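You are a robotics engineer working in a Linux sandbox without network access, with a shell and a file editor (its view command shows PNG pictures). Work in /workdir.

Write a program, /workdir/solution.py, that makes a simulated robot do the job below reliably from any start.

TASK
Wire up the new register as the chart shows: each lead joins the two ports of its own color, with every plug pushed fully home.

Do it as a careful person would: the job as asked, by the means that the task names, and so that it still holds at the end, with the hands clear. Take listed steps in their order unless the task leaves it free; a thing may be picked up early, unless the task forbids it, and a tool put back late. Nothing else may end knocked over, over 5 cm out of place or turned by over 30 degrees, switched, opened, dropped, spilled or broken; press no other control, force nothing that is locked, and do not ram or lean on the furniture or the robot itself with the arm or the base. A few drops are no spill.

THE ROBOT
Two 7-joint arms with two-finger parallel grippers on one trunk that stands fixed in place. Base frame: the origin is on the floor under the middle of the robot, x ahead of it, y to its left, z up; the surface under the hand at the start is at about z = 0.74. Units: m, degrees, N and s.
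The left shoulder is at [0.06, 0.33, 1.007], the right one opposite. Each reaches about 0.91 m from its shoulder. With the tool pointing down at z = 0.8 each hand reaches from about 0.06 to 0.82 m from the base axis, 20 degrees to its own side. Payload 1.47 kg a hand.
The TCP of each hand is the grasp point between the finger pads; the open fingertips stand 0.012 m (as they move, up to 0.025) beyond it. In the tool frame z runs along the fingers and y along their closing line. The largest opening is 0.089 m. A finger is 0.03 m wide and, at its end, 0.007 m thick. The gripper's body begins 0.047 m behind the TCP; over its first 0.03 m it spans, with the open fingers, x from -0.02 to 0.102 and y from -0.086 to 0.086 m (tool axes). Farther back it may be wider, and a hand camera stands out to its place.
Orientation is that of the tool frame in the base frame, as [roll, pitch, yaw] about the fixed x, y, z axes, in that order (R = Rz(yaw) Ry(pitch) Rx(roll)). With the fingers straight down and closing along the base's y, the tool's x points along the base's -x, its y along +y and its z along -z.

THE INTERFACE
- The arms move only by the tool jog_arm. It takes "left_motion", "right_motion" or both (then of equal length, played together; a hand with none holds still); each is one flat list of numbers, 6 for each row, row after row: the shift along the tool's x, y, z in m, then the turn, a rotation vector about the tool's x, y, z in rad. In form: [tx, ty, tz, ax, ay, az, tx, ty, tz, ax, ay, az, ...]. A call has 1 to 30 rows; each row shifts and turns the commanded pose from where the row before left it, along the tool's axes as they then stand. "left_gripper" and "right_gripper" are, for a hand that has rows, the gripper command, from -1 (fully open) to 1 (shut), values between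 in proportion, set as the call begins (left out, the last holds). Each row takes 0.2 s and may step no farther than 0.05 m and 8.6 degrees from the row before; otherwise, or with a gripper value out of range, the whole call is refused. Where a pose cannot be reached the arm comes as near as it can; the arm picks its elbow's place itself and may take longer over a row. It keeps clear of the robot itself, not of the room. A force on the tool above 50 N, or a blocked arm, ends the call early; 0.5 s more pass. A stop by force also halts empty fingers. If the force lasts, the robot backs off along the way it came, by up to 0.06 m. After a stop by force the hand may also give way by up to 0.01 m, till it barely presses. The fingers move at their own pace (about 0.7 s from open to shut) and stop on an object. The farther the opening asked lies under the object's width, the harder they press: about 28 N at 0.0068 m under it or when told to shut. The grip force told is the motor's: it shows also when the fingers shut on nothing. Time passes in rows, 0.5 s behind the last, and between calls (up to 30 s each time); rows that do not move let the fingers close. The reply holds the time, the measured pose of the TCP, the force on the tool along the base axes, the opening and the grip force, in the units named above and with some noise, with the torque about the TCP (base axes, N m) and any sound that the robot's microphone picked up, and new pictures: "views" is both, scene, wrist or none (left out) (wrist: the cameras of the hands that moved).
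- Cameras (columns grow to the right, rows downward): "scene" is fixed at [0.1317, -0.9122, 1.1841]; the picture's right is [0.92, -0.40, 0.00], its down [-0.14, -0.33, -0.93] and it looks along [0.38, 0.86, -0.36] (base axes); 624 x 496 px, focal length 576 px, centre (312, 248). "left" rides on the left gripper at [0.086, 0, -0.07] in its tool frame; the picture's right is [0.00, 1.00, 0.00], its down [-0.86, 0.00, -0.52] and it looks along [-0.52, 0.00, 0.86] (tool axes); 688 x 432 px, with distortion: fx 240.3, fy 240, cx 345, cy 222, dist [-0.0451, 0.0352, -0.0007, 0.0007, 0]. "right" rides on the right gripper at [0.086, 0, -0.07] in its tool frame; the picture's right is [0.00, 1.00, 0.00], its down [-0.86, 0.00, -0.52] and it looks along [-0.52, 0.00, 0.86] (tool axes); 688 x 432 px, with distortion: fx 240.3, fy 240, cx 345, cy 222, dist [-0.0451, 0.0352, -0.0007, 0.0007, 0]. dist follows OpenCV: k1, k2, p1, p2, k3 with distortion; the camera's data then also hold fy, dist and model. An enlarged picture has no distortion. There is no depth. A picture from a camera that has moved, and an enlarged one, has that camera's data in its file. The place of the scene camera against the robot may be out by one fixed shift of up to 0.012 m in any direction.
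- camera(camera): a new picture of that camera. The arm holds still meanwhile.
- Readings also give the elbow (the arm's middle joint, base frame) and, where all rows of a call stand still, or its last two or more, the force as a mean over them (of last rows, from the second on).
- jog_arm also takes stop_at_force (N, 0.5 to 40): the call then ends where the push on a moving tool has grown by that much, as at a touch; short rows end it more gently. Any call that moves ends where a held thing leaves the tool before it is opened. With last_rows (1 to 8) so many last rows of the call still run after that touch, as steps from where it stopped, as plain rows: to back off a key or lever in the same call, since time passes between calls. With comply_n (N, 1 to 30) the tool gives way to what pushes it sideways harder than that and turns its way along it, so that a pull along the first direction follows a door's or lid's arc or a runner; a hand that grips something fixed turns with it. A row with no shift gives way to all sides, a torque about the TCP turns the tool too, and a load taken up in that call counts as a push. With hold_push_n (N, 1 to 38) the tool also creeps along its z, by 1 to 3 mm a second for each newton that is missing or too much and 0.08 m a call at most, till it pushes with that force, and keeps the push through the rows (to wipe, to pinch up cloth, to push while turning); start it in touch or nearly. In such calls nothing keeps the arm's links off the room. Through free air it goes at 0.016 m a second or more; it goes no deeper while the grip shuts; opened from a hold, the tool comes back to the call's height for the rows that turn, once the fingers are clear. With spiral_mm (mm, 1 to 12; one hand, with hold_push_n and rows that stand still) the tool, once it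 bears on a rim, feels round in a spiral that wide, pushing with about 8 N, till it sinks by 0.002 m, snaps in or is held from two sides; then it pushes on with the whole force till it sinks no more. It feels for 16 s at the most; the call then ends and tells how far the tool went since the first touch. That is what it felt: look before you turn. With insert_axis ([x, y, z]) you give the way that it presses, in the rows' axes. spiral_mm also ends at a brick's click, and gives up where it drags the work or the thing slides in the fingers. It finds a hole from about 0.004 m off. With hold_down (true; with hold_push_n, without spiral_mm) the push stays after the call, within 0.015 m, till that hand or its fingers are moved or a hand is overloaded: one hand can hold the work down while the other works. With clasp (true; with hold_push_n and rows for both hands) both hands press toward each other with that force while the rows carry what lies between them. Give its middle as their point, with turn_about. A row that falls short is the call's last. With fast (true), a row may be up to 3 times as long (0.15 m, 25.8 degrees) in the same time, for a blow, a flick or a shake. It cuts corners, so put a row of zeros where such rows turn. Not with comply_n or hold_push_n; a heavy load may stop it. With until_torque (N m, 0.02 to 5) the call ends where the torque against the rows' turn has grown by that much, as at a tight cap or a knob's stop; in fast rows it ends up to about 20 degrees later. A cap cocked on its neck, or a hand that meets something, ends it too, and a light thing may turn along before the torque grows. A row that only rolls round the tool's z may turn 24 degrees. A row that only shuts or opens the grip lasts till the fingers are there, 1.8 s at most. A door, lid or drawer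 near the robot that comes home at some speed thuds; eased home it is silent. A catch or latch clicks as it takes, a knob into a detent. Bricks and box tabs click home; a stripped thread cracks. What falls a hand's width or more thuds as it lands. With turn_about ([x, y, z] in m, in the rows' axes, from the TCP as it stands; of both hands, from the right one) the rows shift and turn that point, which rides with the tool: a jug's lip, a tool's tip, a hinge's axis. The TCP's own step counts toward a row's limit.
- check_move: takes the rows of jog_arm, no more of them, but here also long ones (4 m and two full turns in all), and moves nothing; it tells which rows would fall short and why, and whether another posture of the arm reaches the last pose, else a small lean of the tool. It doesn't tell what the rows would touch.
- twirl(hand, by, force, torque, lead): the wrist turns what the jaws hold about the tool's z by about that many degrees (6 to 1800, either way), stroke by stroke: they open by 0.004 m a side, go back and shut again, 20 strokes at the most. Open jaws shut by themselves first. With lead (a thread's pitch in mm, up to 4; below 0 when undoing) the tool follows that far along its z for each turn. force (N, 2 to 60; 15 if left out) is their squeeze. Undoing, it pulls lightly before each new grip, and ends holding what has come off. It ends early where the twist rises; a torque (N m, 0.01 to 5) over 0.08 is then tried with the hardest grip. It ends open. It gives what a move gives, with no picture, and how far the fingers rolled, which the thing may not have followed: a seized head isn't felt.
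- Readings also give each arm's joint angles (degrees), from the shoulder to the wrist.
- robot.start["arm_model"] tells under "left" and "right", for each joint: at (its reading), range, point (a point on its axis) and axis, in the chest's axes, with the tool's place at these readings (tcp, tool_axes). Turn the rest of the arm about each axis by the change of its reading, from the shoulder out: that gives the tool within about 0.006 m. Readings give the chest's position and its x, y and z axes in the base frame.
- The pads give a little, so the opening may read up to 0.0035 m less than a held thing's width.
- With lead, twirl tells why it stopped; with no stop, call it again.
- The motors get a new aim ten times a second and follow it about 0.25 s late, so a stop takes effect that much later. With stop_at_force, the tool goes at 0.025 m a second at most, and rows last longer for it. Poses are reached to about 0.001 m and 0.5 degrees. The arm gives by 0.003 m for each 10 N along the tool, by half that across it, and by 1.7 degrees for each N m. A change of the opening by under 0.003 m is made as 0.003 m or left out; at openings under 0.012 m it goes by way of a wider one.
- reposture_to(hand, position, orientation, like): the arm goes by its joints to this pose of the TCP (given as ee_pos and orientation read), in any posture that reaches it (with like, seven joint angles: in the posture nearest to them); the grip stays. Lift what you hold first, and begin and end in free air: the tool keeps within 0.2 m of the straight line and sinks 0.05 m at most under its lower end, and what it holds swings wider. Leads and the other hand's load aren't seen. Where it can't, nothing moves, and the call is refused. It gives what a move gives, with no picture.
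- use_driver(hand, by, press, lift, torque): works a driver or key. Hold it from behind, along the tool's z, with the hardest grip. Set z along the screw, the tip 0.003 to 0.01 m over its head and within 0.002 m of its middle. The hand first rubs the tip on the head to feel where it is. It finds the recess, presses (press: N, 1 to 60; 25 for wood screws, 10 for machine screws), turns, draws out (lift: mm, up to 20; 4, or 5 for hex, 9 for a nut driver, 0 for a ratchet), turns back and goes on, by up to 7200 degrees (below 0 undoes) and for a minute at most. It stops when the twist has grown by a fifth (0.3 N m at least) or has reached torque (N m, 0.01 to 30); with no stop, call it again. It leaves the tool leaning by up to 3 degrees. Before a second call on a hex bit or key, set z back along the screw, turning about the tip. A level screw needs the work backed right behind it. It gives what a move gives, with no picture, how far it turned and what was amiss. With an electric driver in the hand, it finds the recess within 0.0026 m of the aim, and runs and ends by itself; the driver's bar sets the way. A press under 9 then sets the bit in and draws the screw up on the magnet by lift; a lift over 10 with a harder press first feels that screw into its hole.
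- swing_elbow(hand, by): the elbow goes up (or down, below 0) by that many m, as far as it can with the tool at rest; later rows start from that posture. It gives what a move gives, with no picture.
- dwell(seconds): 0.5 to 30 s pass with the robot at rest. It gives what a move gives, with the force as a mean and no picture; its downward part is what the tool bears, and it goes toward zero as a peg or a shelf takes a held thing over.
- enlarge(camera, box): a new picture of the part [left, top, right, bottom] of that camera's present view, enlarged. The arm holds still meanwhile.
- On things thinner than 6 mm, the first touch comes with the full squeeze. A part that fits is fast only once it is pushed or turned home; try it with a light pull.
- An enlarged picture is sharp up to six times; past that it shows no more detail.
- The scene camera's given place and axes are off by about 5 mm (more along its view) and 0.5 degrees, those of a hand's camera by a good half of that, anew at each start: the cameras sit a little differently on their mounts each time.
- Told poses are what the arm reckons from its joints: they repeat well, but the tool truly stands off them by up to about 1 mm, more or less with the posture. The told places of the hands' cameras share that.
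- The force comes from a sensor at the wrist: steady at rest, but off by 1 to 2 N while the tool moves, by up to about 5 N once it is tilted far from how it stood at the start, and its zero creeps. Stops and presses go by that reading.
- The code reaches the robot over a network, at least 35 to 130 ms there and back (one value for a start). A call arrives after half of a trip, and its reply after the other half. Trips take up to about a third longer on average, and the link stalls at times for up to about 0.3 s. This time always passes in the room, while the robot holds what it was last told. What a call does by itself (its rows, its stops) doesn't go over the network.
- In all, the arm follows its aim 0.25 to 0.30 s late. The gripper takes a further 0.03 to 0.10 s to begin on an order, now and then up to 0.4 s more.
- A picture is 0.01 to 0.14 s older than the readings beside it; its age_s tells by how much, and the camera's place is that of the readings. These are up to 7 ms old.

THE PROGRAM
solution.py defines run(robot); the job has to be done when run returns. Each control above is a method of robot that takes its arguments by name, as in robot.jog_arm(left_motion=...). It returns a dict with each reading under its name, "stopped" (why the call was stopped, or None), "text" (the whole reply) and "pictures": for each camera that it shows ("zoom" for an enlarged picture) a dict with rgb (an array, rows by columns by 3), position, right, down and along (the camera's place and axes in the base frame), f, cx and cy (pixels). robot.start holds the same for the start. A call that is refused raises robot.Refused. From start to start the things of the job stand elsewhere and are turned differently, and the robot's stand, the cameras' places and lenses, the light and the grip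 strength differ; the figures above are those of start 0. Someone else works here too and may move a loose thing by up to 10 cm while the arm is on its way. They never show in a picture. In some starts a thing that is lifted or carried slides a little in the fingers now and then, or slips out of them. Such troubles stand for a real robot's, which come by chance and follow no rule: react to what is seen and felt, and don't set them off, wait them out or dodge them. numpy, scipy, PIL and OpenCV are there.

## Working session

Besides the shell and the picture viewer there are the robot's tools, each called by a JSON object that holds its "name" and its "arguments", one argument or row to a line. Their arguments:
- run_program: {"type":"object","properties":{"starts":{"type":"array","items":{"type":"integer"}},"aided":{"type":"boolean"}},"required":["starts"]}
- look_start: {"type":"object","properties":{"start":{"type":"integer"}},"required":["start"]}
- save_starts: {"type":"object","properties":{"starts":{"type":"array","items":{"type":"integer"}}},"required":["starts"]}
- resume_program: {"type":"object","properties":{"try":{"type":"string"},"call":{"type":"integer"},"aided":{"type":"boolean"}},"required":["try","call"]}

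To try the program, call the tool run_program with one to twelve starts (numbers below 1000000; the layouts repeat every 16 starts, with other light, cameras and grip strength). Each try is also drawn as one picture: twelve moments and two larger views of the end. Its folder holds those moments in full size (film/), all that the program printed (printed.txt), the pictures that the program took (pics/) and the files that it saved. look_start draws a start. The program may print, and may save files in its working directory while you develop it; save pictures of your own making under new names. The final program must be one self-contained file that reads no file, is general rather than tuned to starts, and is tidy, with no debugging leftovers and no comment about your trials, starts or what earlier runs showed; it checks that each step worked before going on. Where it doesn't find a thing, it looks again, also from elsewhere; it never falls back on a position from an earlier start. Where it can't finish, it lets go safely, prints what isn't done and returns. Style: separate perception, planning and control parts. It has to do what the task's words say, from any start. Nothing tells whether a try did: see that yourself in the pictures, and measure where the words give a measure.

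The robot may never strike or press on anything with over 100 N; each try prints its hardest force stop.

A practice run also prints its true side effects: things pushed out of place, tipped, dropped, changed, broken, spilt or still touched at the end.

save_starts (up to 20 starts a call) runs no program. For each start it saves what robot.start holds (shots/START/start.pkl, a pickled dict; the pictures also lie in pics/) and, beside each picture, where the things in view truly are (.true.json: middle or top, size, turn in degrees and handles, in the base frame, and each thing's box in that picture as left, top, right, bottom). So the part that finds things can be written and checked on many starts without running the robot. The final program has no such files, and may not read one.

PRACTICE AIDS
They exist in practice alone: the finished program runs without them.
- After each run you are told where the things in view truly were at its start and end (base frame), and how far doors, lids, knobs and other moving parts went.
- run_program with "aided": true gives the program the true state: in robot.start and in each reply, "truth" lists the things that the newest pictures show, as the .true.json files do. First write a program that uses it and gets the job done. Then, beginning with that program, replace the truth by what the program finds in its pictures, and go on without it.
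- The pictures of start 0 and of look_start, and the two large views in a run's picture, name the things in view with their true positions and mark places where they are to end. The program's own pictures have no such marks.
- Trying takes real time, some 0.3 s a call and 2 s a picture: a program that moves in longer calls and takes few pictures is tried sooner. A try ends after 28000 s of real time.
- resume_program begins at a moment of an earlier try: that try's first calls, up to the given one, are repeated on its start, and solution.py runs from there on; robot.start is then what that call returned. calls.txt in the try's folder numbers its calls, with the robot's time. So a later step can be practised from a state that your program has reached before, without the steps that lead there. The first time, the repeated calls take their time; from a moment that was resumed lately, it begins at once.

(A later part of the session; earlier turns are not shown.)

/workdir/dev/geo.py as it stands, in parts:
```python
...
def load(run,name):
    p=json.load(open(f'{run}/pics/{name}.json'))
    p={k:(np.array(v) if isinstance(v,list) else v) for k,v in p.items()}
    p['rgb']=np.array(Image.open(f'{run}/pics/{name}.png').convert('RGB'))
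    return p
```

View /tmp/a.png

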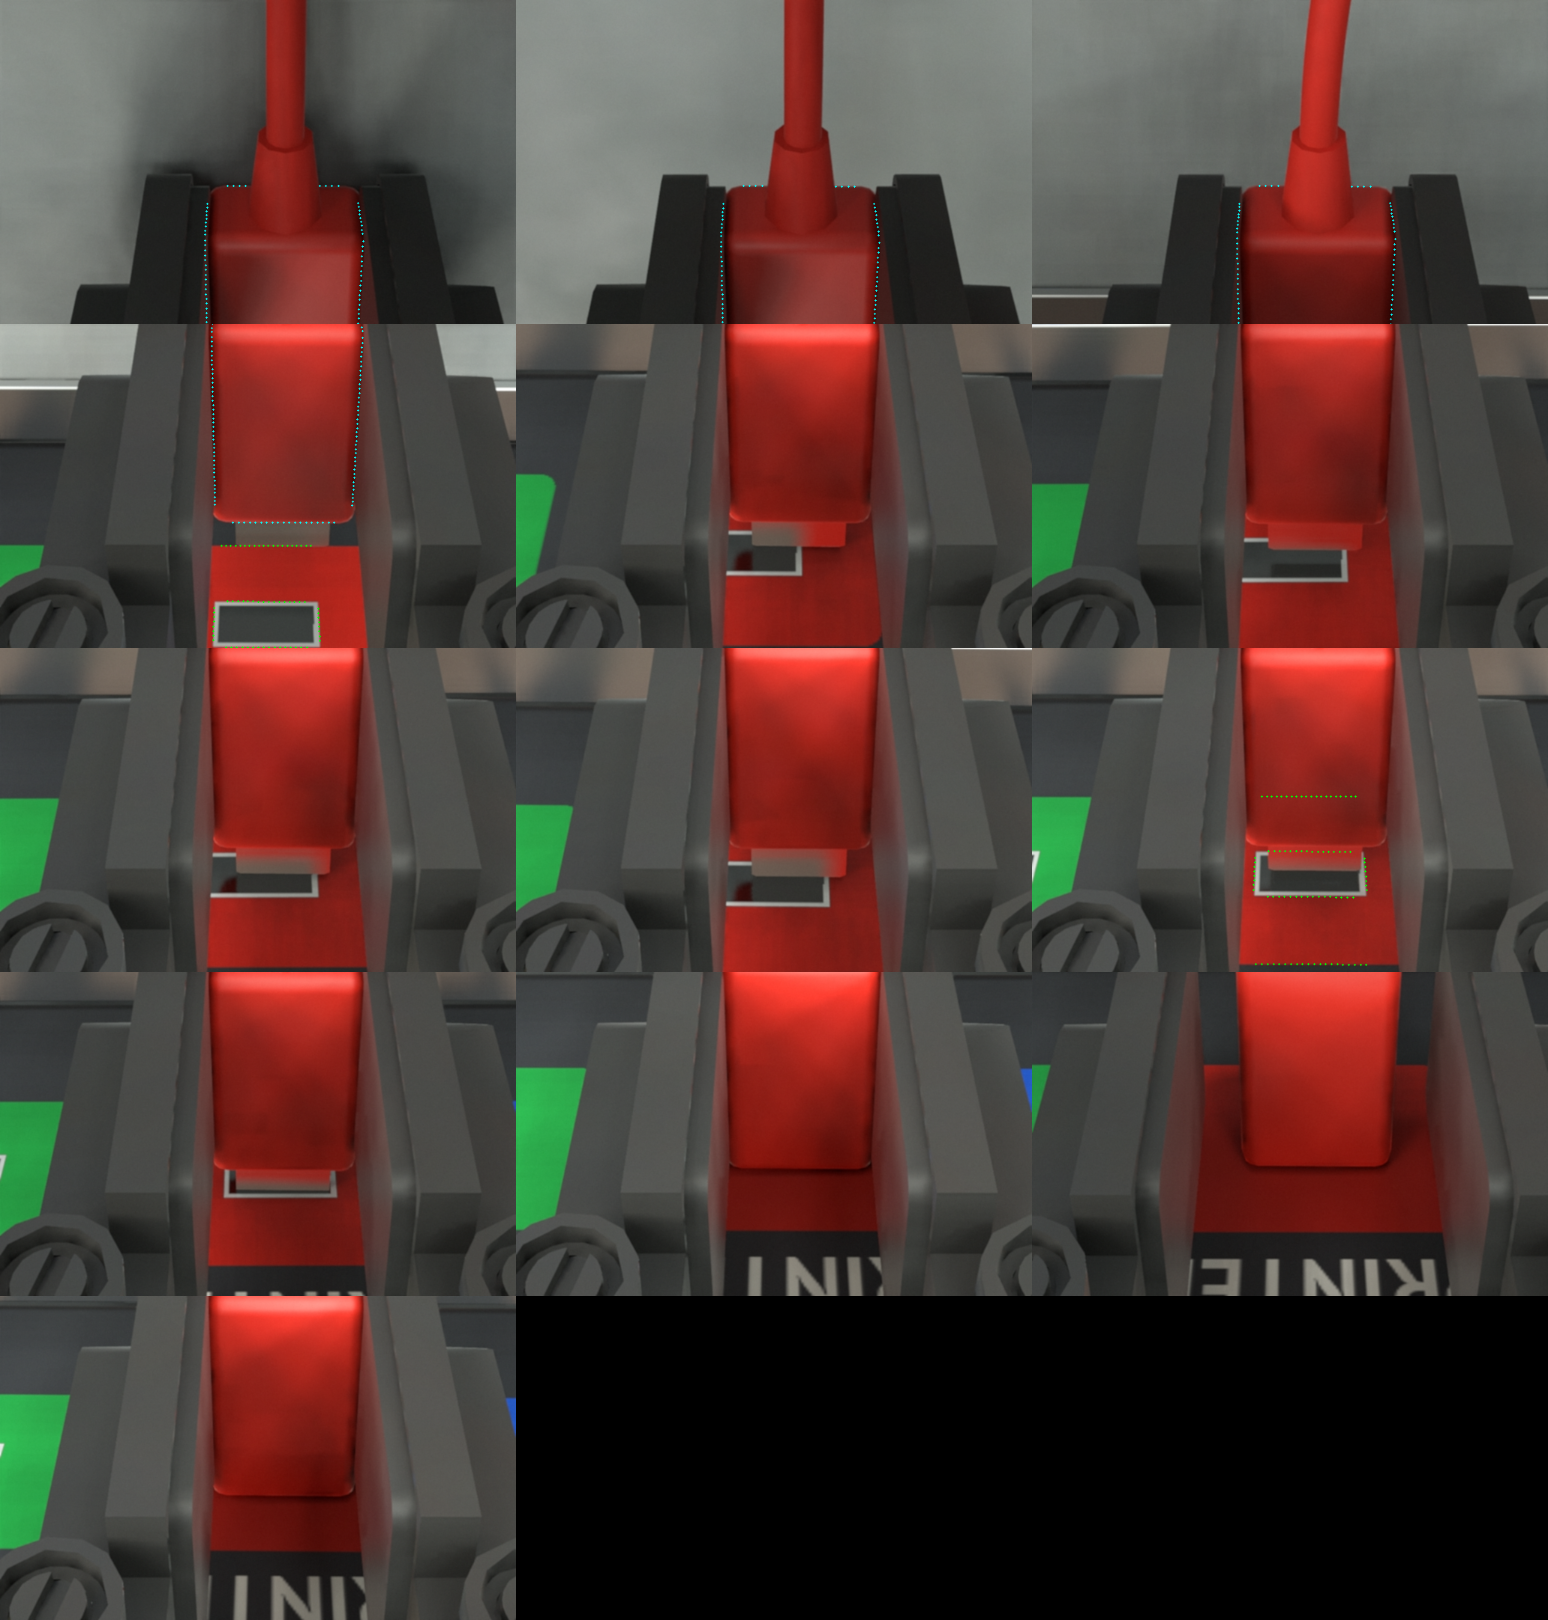

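```bash
cd /workdir; for r in 005 006; do echo == $r; cut -c1-210 runs/${r}_start0/log.txt | head -60; done; sed -n 1,12p runs/006_start0/calls.txt | cut -c1-200
```

```text
== 005
S (0, 0, 0) 47.8 [0.5549, -0.0764, 0.7953] [-180.0, 0.1, -179.7] [0.1, 0.2, -0.2] [-0.03, 0.01, 0.0] {} None
S (0.002, 0, 0) 48.8 [0.5572, -0.0756, 0.795] [-180.0, 0.1, -179.7] [0.1, 0.2, -0.4] [-0.03, 0.01, 0.0] {} None
S (0.002, 0, 0) 49.6 [0.5596, -0.0758, 0.795] [-180.0, 0.1, -179.8] [0.2, 0.3, -0.1] [-0.04, 0.03, 0.0] {} None
S (0, 0, 0.0005) 50.4 [0.5594, -0.0759, 0.7958] [-180.0, 0.1, -179.7] [0.1, 0.1, 0.0] [-0.02, 0.01, 0.0] {} None
S (0, 0, 0.0005) 51.1 [0.5595, -0.0759, 0.7958] [-180.0, 0.1, -179.7] [0.0, 0.2, -0.3] [-0.02, 0.0, 0.0] {} None
S (0, 0, 0.0005) 52.0 [0.5594, -0.0756, 0.7971] [-180.0, 0.1, -179.7] [0.1, 0.1, 0.0] [0.0, 0.02, 0.0] {} None
S (0, 0, -0.0005) 52.7 [0.5595, -0.0756, 0.797] [-180.0, 0.1, -179.7] [0.2, 0.2, -0.1] [-0.02, 0.03, 0.0] {} None
S (0, 0, -0.0005) 53.5 [0.5595, -0.0756, 0.7956] [-180.0, 0.1, -179.8] [0.2, 0.3, 0.0] [-0.03, 0.02, 0.01] {} None
S (0, 0, -0.0005) 54.3 [0.5594, -0.0756, 0.7957] [-180.0, 0.1, -179.7] [0.1, 0.2, -0.1] [-0.02, 0.01, 0.0] {} None
S (0, 0.0005, 0) 55.1 [0.5595, -0.0756, 0.7957] [-180.0, 0.1, -179.8] [0.2, 0.1, -0.2] [-0.02, 0.03, 0.0] {} None
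S (0, 0.0005, 0) 55.9 [0.5594, -0.0756, 0.7957] [-180.0, 0.1, -179.7] [0.3, 0.1, -0.1] [-0.01, 0.04, 0.0] {} None
S (0, -0.0005, 0) 56.7 [0.5594, -0.0756, 0.7957] [-180.0, 0.1, -179.7] [0.2, 0.2, -0.1] [-0.03, 0.02, 0.0] {} None
S (0, -0.0005, 0) 57.5 [0.5594, -0.0756, 0.7957] [-180.0, 0.1, -179.8] [0.3, 0.3, 0.0] [-0.04, 0.03, 0.0] {} None
S (0, -0.0005, 0) 58.3 [0.5589, -0.0767, 0.7956] [-180.0, 0.1, -179.8] [0.3, 0.2, 0.0] [-0.02, 0.04, 0.0] {} None
S (0.002, 0, 0) 59.1 [0.5616, -0.0764, 0.7955] [-180.0, 0.1, -179.8] [0.2, 0.0, 0.0] [0.01, 0.03, 0.0] {} None
S (0.002, 0, 0) 59.9 [0.5636, -0.0761, 0.7955] [-180.0, 0.1, -179.7] [0.1, 0.0, -0.1] [0.0, 0.01, 0.0] {} None
right go [ 0.565  -0.0783  0.7962] -> [ 0.5643 -0.0792  0.7967] rot err 0.33 F [0.2, 0.1, -0.2] w 0.0179 t 60.7 [56.5, 35.4, -34.1, 104.6, 25.9, 47.8, -170.2]
right go [ 0.567  -0.0783  0.7962] -> [ 0.5672 -0.0779  0.7953] rot err 0.55 F [0.1, 0.1, -0.3] w 0.0179 t 61.5 [56.2, 36.2, -33.9, 103.4, 25.6, 48.6, -170.2]
right go [ 0.569  -0.0783  0.7962] -> [ 0.5694 -0.0778  0.7965] rot err 0.22 F [0.0, 0.1, -0.4] w 0.0179 t 62.3 [55.7, 36.1, -33.7, 103.3, 25.9, 48.3, -170.6]
PUSH (0.001, 0, 0) 63.2 [0.5703, -0.0783, 0.7964] [180.0, 0.1, -179.8] [-0.1, 0.1, -0.2] [-0.01, -0.03, 0.0] {} None
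PUSH (0.001, 0, 0) 64.0 [0.571, -0.0786, 0.7966] [180.0, 0.2, -179.8] [-1.0, 0.2, 1.3] [0.0, -0.03, 0.01] {} None
PUSH (0.001, 0, 0) 64.8 [0.5718, -0.0784, 0.7967] [180.0, 0.0, -179.8] [-2.0, -0.4, 0.9] [-0.02, 0.05, -0.02] {} None
PUSH (0.001, 0, 0) 65.6 [0.5723, -0.0782, 0.7967] [179.7, 0.1, -179.8] [-3.0, 0.3, 0.5] [0.07, 0.04, 0.03] {} None
PUSH (0.001, 0, 0) 66.4 [0.5728, -0.0778, 0.7969] [179.6, -0.1, -179.8] [-2.5, 0.2, 0.2] [-0.02, 0.06, 0.0] {} None
PUSH (0.001, 0, 0) 67.2 [0.5729, -0.0778, 0.7969] [179.7, -0.3, -179.9] [-5.6, -1.2, 2.4] [-0.04, 0.08, -0.03] {} None
PUSH (0.001, 0, 0) 68.0 [0.5733, -0.0779, 0.7969] [179.7, -0.4, -179.9] [-6.6, -1.2, 2.7] [-0.06, 0.11, -0.03] {} None
PUSH (0.001, 0, 0) 68.8 [0.5735, -0.0781, 0.7972] [179.7, -0.4, -179.8] [-8.9, -1.4, 3.6] [-0.06, 0.11, -0.03] {} None
PUSH (0.001, 0, 0) 69.7 [0.5736, -0.0781, 0.7972] [179.8, -0.5, -179.9] [-11.0, -2.6, 4.5] [-0.11, 0.15, -0.06] {} None
PUSH (0.001, 0, 0) 70.5 [0.575, -0.0784, 0.7972] [179.8, -0.4, -179.9] [-11.3, -2.9, 5.9] [-0.08, 0.11, -0.07] {} None
PUSH (0.001, 0, 0) 71.3 [0.5753, -0.0784, 0.7973] [179.8, -0.6, -179.9] [-12.8, -3.0, 5.5] [-0.07, 0.16, -0.07] {} None
PUSH (0.001, 0, 0) 72.1 [0.5756, -0.0781, 0.7971] [179.8, -0.5, -179.9] [-13.9, -3.4, 7.0] [-0.08, 0.11, -0.09] {} None
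PUSH (0.001, 0, 0) 72.9 [0.5761, -0.0781, 0.7972] [179.9, -0.7, -180.0] [-16.4, -4.3, 8.5] [-0.11, 0.14, -0.11] {} None
PUSH (0.001, 0, 0) 73.7 [0.5764, -0.0781, 0.797] [179.9, -0.7, -180.0] [-17.5, -4.5, 9.1] [-0.11, 0.14, -0.11] {} None
PUSH (0.001, 0, 0) 74.5 [0.5765, -0.0782, 0.797] [179.9, -0.8, -179.9] [-18.9, -4.3, 9.8] [-0.12, 0.17, -0.11] {} None
PUSH (0.001, 0, 0) 75.4 [0.5804, -0.0782, 0.7971] [179.8, -0.6, -179.9] [-13.7, -3.7, 7.4] [-0.07, 0.12, -0.07] {'heard': 'snap'} None
PUSH (0.001, 0, 0) 76.2 [0.5804, -0.0782, 0.7971] [179.8, -0.6, -179.9] [-13.6, -2.7, 5.7] [-0.08, 0.07, -0.09] {} None
PUSH (0.001, 0, 0) 76.9 [0.5805, -0.0782, 0.7971] [179.9, -0.6, -179.9] [-16.8, -4.0, 7.2] [-0.07, 0.06, -0.09] {} None
PUSH (0.001, 0, 0) 77.7 [0.5805, -0.0782, 0.7971] [179.9, -0.7, -179.9] [-19.9, -4.3, 9.8] [-0.11, 0.05, -0.12] {} None
PUSH (0.001, 0, 0) 78.5 [0.5805, -0.0782, 0.7971] [179.9, -0.8, -179.9] [-21.6, -4.4, 10.4] [-0.1, 0.09, -0.12] {} None
PUSH (0.001, 0, 0) 79.3 [0.5807, -0.0781, 0.7971] [179.9, -1.0, -179.9] [-24.6, -5.5, 11.5] [-0.13, 0.16, -0.11] {} None
PUSH (0.001, 0, 0) 80.1 [0.5807, -0.0781, 0.797] [180.0, -1.2, -179.9] [-25.5, -5.1, 10.6] [-0.13, 0.19, -0.12] {} None
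PUSH (0.001, 0, 0) 80.9 [0.581, -0.0781, 0.7967] [-180.0, -1.4, -179.9] [-28.1, -6.2, 11.6] [-0.15, 0.25, -0.12] {} None
PUSH (0.001, 0, 0) 81.7 [0.5811, -0.0781, 0.7966] [-180.0, -1.5, -179.9] [-28.4, -6.2, 11.9] [-0.17, 0.29, -0.12] {} None
PUSH (0.001, 0, 0) 82.5 [0.5812, -0.0781, 0.7966] [-180.0, -1.7, -179.9] [-29.9, -6.1, 12.6] [-0.18, 0.35, -0.13] {} None
PUSH (0.001, 0, 0) 83.3 [0.5815, -0.078, 0.7965] [-179.9, -2.0, -179.9] [-32.5, -7.2, 13.7] [-0.19, 0.47, -0.14] {} None
PUSH (0.001, 0, 0) 84.1 [0.5817, -0.078, 0.7963] [-179.9, -2.2, -179.9] [-34.5, -6.9, 14.8] [-0.19, 0.56, -0.15] {} None
PUSH (0.001, 0, 0) 84.9 [0.5822, -0.0781, 0.7963] [-179.9, -2.4, -179.8] [-35.3, -6.6, 15.1] [-0.16, 0.67, -0.15] {} None
PUSH (0.001, 0, 0) 85.7 [0.5832, -0.0779, 0.7955] [-179.9, -2.5, -179.9] [-34.8, -7.0, 14.5] [-0.2, 0.66, -0.11] {} None
PUSH (0.001, 0, 0) 86.5 [0.5833, -0.0779, 0.7954] [-179.9, -2.4, -179.8] [-35.3, -6.1, 14.0] [-0.18, 0.65, -0.16] {} None
PUSH (0.001, 0, 0) 87.2 [0.5835, -0.0779, 0.7952] [-179.9, -2.2, 180.0] [-39.4, -7.9, 16.1] [-0.19, 0.62, -0.11] {} None
clock: 87.2
left_ee_pos: [0.3491, 0.3493, 1.0512]
left_orientation: [180.0, 0.1, 180.0]
left_wrist_force: [0.1, 0.0, 0.3]
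left_wrist_torque: [0.0, 0.01, 0.0]
left_gripper_width: 0.0888
left_grasp_force: 0.0
left_joint angles: [38.0, -44.3, -28.7, 134.9, -19.7, 86.0, -162.0]
left_elbow: [-0.0598, 0.456, 1.2492]
right_ee_pos: [0.5835, -0.0779, 0.7952]
== 006
right go [ 0.565  -0.0763  0.7946] -> [ 0.5647 -0.0763  0.7941] rot err 0.14 F [0.1, 0.3, -0.3] w 0.0179 t 47.8 [57.9, 36.5, -35.6, 104.1, 27.6, 48.3, -171.0]
right go [ 0.569  -0.0763  0.7946] -> [ 0.5697 -0.0762  0.7947] rot err 0.0 F [0.2, 0.2, 0.0] w 0.0179 t 48.7 [57.1, 37.1, -35.3, 102.8, 27.5, 48.9, -171.2]
X 6.2 48.7 [0.5697, -0.0762, 0.7947] [180.0, 0.0, 180.0] [0.2, 0.2, 0.0] [-0.03, 0.04, 0.0] {} None
STOPPED stopped in row 5 (right hand): it sank and bears again, or is held from two sides; the commanded pose is now the measured one
X 25.2 55.7 [0.5814, -0.0779, 0.798] [-179.5, -3.7, -179.9] [-0.5, 0.6, -0.4] [-0.05, 0.01, 0.01] {'the right tool went since the first touch': [0.01, -0.0028, 0.0043], 'heard': 'snap', 'stopped in row 5 (right
clock: 55.7
left_ee_pos: [0.3503, 0.3496, 1.0508]
left_orientation: [180.0, 0.0, 180.0]
left_wrist_force: [0.2, -0.2, -0.1]
left_mean force: [-0.06, -0.21, 0.05]
left_wrist_torque: [0.04, 0.03, 0.0]
left_gripper_width: 0.0888
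left_grasp_force: 0.0
left_joint angles: [38.0, -44.3, -28.7, 134.9, -19.7, 86.0, -162.0]
left_elbow: [-0.0598, 0.456, 1.2492]
right_ee_pos: [0.5814, -0.0779, 0.798]
right_orientation: [-179.5, -3.7, -179.9]
right_wrist_force: [-0.5, 0.6, -0.4]
right_mean force: [-9.14, 0.13, 2.95]
right_wrist_torque: [-0.05, 0.01, 0.01]
right_gripper_width: 0.0179
right_grasp_force: 27.2
right_joint angles: [52.2, 39.9, -32.8, 95.5, 26.2, 56.1, -170.9]
right_elbow: [0.2179, -0.172, 1.2031]
right joints allow a turn about the tool's z of: [360.0, -50.0]
the right tool went since the first touch: [0.01, -0.0028, 0.0043]
chest position: [-0.0, -0.0001, 1.0071]
chest axes: [[1.0, 0.0, 0.0], [0.0, 1.0, 0.0], [0.0, 0.0, 1.0]]
heard: snap
stopped in row 5 (right hand): it sank and bears again, or is held from two sides; the commanded pose is now the measured one
X 26.0 55.7 [0.5814, -0.0779, 0.798] [-179.5, -3.7, -179.9] [-0.5, 0.6, -0.4] [-0.05, 0.01, 0.01] {'the right tool went since the first touch': [0.01, -0.0028, 0.0043], 'heard': 'snap', 'stopped in row 5 (right
X 27.2 56.5 [0.5814, -0.0779, 0.7979] [-179.4, -3.6, -180.0] [2.2, 0.0, -0.9] [-0.05, -0.04, 0.0] {} None
right go [ 0.5794 -0.0783  0.8574] -> [ 0.5799 -0.0787  0.8575] rot err 0.1 F [-0.2, -0.1, 0.0] w 0.0281 t 59.0 [52.9, 34.0, -34.1, 94.1, 21.7, 62.2, -168.2]
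right go [ 0.4 -0.3  0.9] -> [ 0.4004 -0.3     0.9008] rot err 0.3 F [0.6, 0.3, 0.5] w 0.0888 t 60.9 [50.7, -27.4, -44.2, 147.4, -22.7, 55.3, -156.8]
X 34.0 60.9 [0.4004, -0.3, 0.9008] [179.8, -0.2, -179.9] [0.6, 0.3, 0.5] [-0.05, 0.08, 0.0] {} None
right go [ 0.4 -0.4  0.9] -> [ 0.3996 -0.3999  0.9002] rot err 0.14 F [0.2, 0.1, 0.0] w 0.0888 t 65.5 [42.9, -30.6, -52.1, 146.3, -28.7, 57.1, -168.5]
X 39.8 65.5 [0.3996, -0.3999, 0.9002] [-179.9, 0.1, -180.0] [0.2, 0.1, 0.0] [-0.02, 0.03, 0.0] {} None
right hand would fall short: row 4, 5, 6, 7 (row 4: joint 2, 7 at its end (1 is at the shoulder); short by 0.021 m and 12.0 degrees; another posture of the arm reaches the last pose)
{'stopped': None, 'text': 'right hand would fall short: row 4, 5, 6, 7 (row 4: joint 2, 7 at its end (1 is at the shoulder); short by 0.021 m and 12.0 degrees; another posture of the arm reaches the last pose)'
right go [ 0.47 -0.5   0.99] -> [ 0.4708 -0.4994  0.9903] rot err 0.33 F [1.5, -2.6, 1.1] w 0.0888 t 67.6 [31.3, -48.7, -68.8, 154.1, -67.4, 12.2, -163.6]
right go [ 0.47 -0.25  0.99] -> [ 0.4702 -0.2508  0.9907] rot err 0.12 F [1.2, -2.5, 1.6] w 0.0888 t 70.2 [23.2, -33.3, -18.6, 159.0, -81.4, 12.3, -101.7]
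right go [ 0.35 -0.4   1.05] -> [ 0.3501 -0.4005  1.0494] rot err 0.2 F [0.3, 0.3, 0.1] w 0.0888 t 73.1 [42.6, -49.2, -37.3, 133.2, -27.1, 89.5, -163.6]
left go [0.47 0.3  0.97] -> [0.4697 0.3007 0.9701] rot err 0.1 F [-0.3, -2.1, 0.5] w 0.0888 t 75.8 [14.3, -31.7, -20.6, 162.3, -63.6, 5.7, -126.5]
left go [0.47 0.1  0.97] -> [0.4699 0.1009 0.9691] rot err 0.1 F [-0.3, -1.9, 0.1] w 0.0888 t 78.3 [19.3, -17.0, 12.8, 146.8, -62.9, 21.4, -92.8]
1 2.6 s jog_arm
2 4.7 s jog_arm
3 6.0 s jog_arm
4 6.8 s jog_arm
5 10.1 s jog_arm
6 11.2 s dwell
7 12.5 s jog_arm
8 13.3 s jog_arm
9 15.8 s jog_arm
10 16.9 s dwell
11 18.2 s jog_arm
12 19.0 s jog_arm
```

```bash
cd /workdir; python - <<'E'
import pickle,numpy as np
s=pickle.load(open('shots/0/start.pkl','rb'))
print(s.keys())
import json
print(json.dumps(s['arm_model'],default=lambda a:np.round(a,4).tolist())[:2600])
E
cut -c1-230 runs/007_start0/log.txt; cut -c1-230 runs/008_start0/log.txt
```

```text
dict_keys(['stopped', 'text', 'clock', 'left_ee_pos', 'left_orientation', 'left_wrist_force', 'left_wrist_torque', 'left_gripper_width', 'left_grasp_force', 'left_joint angles', 'left_elbow', 'right_ee_pos', 'right_orientation', 'right_wrist_force', 'right_wrist_torque', 'right_gripper_width', 'right_grasp_force', 'right_joint angles', 'right_elbow', 'chest position', 'chest axes', 'pictures', 'arm_model'])
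{"left": {"at": [51.48, -18.33, -13.7, 118.22, -4.37, 79.65, -140.75], "range": [[-175.0, 175.0], [-116.0, 118.0], [-175.0, 175.0], [-3.0, 181.0], [-175.0, 175.0], [-95.0, 178.0], [-175.0, 175.0]], "point": [[0.06, 0.33, 0.0], [0.06, 0.33, 0.0], [0.0026, 0.4021, 0.2781], [0.0425, 0.372, 0.2942], [0.3179, 0.1546, 0.3087], [0.3179, 0.1546, 0.3087], [0.3768, 0.1066, 0.2117]], "axis": [[0.0, 0.0, -1.0], [0.7823, 0.6228, 0.0], [0.1959, -0.2461, -0.9493], [0.6201, 0.781, -0.0745], [-0.762, 0.6222, 0.1796], [0.6325, 0.7745, 0.0005], [-0.0004, -0.0003, 1.0]], "slides": [false, false, false, false, false, false, false], "tcp": [0.3769, 0.1066, 0.0619], "tool_axes": [[-1.0, -0.0002, -0.0004], [-0.0002, 1.0, 0.0003], [0.0004, 0.0003, -1.0]]}, "right": {"at": [74.12, -41.93, -42.72, 126.68, -27.05, 87.1, -138.86], "range": [[-175.0, 175.0], [-116.0, 118.0], [-175.0, 175.0], [-3.0, 181.0], [-175.0, 175.0], [-95.0, 178.0], [-175.0, 175.0]], "point": [[0.06, -0.33, 0.0], [0.06, -0.33, 0.0], [0.0064, -0.5183, 0.218], [0.0485, -0.5005, 0.2438], [0.332, -0.2997, 0.2954], [0.332, -0.2997, 0.2954], [0.3893, -0.2499, 0.1984]], "axis": [[0.0, 0.0, 1.0], [-0.9618, 0.2736, 0.0], [-0.1828, -0.6427, 0.744], [-0.5686, 0.6865, 0.4533], [0.7525, 0.6567, -0.0506], [-0.6576, 0.7534, -0.0011], [0.0007, -0.0008, -1.0]], "slides": [false, false, false, false, false, false, false], "tcp": [0.3895, -0.25, 0.0486], "tool_axes": [[-1.0, 0.0004, -0.0007], [0.0004, 1.0, -0.0008], [0.0007, -0.0008, -1.0]]}}
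clock: 1.2
left_ee_pos: [0.4052, 0.2201, 1.0139]
left_orientation: [-179.9, 19.7, 179.9]
left_wrist_force: [-0.3, -0.6, 0.3]
left_wrist_torque: [0.09, -0.05, 0.02]
left_gripper_width: 0.0888
left_grasp_force: 0.1
left_joint angles: [41.4, -39.0, -16.9, 147.2, -23.6, 54.5, -142.5]
left_elbow: [-0.0392, 0.4369, 1.2661]
right_ee_pos: [0.4045, -0.32, 1.0139]
right_orientation: [180.0, 20.1, -180.0]
right_wrist_force: [0.2, -0.3, 0.3]
right_wrist_torque: [0.06, 0.05, 0.02]
right_gripper_width: 0.0888
right_grasp_force: 0.1
right_joint angles: [58.7, -60.7, -40.9, 148.0, -48.0, 70.7, -139.0]
right_elbow: [-0.033, -0.549, 1.1849]
left joints allow a turn about the tool's z of: [60.0, -360.0]
right joints allow a turn about the tool's z of: [360.0, -50.0]
chest position: [-0.0, 0.0, 1.0071]
chest axes: [[1.0, 0.0001, 0.0], [-0.0001, 1.0, -0.0001], [0.0, 0.0001, 1.0]]
clock: 2.9
left_ee_pos: [0.3694, 0.2201, 0.9941]
left_orientation: [-179.9, -11.6, -179.9]
left_wrist_force: [0.0, 0.2, -0.1]
left_wrist_torque: [-0.03, 0.02, 0.0]
left_gripper_width: 0.0888
left_grasp_force: 0.0
left_joint angles: [47.9, -21.8, -26.8, 130.1, -5.0, 80.2, -155.0]
left_elbow: [0.0339, 0.394, 1.2961]
right_ee_pos: [0.37, -0.3203, 0.9943]
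right_orientation: [-179.9, -11.8, 180.0]
right_wrist_force: [0.1, 0.7, 0.2]
right_wrist_torque: [-0.11, 0.01, 0.02]
right_gripper_width: 0.0888
right_grasp_force: 0.2
right_joint angles: [71.5, -43.9, -53.7, 130.6, -28.1, 91.0, -147.2]
right_elbow: [0.043, -0.5151, 1.24]
left joints allow a turn about the tool's z of: [90.0, -350.0]
right joints allow a turn about the tool's z of: [360.0, -80.0]
chest position: [-0.0, -0.0001, 1.0071]
chest axes: [[1.0, 0.0, 0.0001], [0.0, 1.0, 0.0], [-0.0001, 0.0, 1.0]]
clock: 4.6
left_ee_pos: [0.519, 0.2205, 0.9921]
left_orientation: [179.9, -12.3, -179.8]
left_wrist_force: [0.1, 0.1, -0.8]
left_wrist_torque: [-0.02, 0.05, 0.0]
left_gripper_width: 0.0888
left_grasp_force: 0.1
left_joint angles: [44.2, 11.3, -35.3, 99.4, 8.3, 83.6, -172.9]
left_elbow: [0.153, 0.282, 1.2862]
right_ee_pos: [0.5195, -0.3201, 0.9928]
right_orientation: [-180.0, -12.3, 180.0]
right_wrist_force: [-0.4, 0.5, 0.1]
right_wrist_torque: [-0.09, -0.07, 0.03]
right_gripper_width: 0.0888
right_grasp_force: 0.0
right_joint angles: [112.7, -30.3, -95.9, 100.9, -26.1, 88.9, -157.3]
right_elbow: [0.1668, -0.4511, 1.257]
left joints allow a turn about the tool's z of: [0.0, -360.0]
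right joints allow a turn about the tool's z of: [350.0, -40.0]
chest position: [0.0001, -0.0002, 1.0071]
chest axes: [[1.0, 0.0, 0.0], [0.0, 1.0, 0.0001], [0.0, -0.0001, 1.0]]
left go [0.33 0.4  1.05] -> [0.3308 0.3995 1.0506] rot err 0.0 F [-0.1, -0.4, 0.1] w 0.0888 t 2.8 [39.0, -51.9, -34.0, 135.6, -26.1, 91.0, -164.1]
right go [ 0.3835 -0.1287  0.805 ] -> [ 0.3839 -0.1282  0.8042] rot err 0.3 F [-0.2, 0.0, 0.1] w 0.0888 t 5.5 [75.2, 1.3, -43.1, 146.8, 1.6, 32.3, -71.0]
right go [ 0.3612 -0.0721  0.8   ] -> [ 0.361  -0.0723  0.8011] rot err 0.32 F [0.5, 0.1, -0.1] w 0.0888 t 8.7 [71.8, 4.5, -30.8, 143.8, 4.1, 32.5, -154.7]
right go [ 0.4405 -0.0262  0.805 ] -> [ 0.4413 -0.0262  0.8049] rot err 0.45 F [0.4, 0.0, 0.1] w 0.0888 t 11.9 [79.4, 23.1, -42.0, 123.3, 23.6, 41.5, -81.9]
right go [0.4163 0.0296 0.8   ] -> [0.4157 0.0293 0.8007] rot err 0.32 F [-0.1, 0.2, 0.1] w 0.0888 t 15.0 [67.7, 22.4, -23.1, 119.6, 13.3, 40.4, -158.4]
right go [ 0.5435 -0.0684  0.805 ] -> [ 0.5419 -0.0667  0.8044] rot err 0.2 F [-3.1, 1.8, 0.3] w 0.0883 t 17.9 [65.0, 34.4, -40.8, 107.8, 29.7, 48.8, -98.1]
right go [ 0.5164 -0.0139  0.8   ] -> [ 0.5176 -0.0152  0.7998] rot err 0.17 F [0.3, 0.1, -0.1] w 0.0888 t 21.1 [54.6, 30.6, -22.2, 107.1, 15.5, 45.4, -172.7]
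right go [ 0.334 -0.288  0.805] -> [ 0.3339 -0.2881  0.8033] rot err 0.37 F [0.1, 0.3, 0.0] w 0.0888 t 24.6 [42.3, -22.9, -39.6, 166.3, -25.5, 34.3, -63.3]
right go [ 0.324 -0.228  0.8  ] -> [ 0.3246 -0.2278  0.8   ] rot err 0.41 F [0.2, -0.1, -0.1] w 0.0888 t 27.7 [66.2, -24.0, -52.0, 164.5, -33.8, 35.6, -135.0]
right go [ 0.56 -0.19  0.8 ] -> [ 0.5597 -0.1904  0.7987] rot err 0.62 F [0.0, 0.2, -0.2] w 0.0888 t 29.8 [39.4, 25.3, -25.1, 116.0, 16.2, 42.3, -175.5]
right go [ 0.54 -0.01  0.8 ] -> [ 0.5395 -0.0103  0.7993] rot err 0.17 F [0.7, -0.5, -0.4] w 0.0888 t 31.5 [51.1, 33.7, -19.9, 101.5, 14.7, 47.3, -155.9]
```

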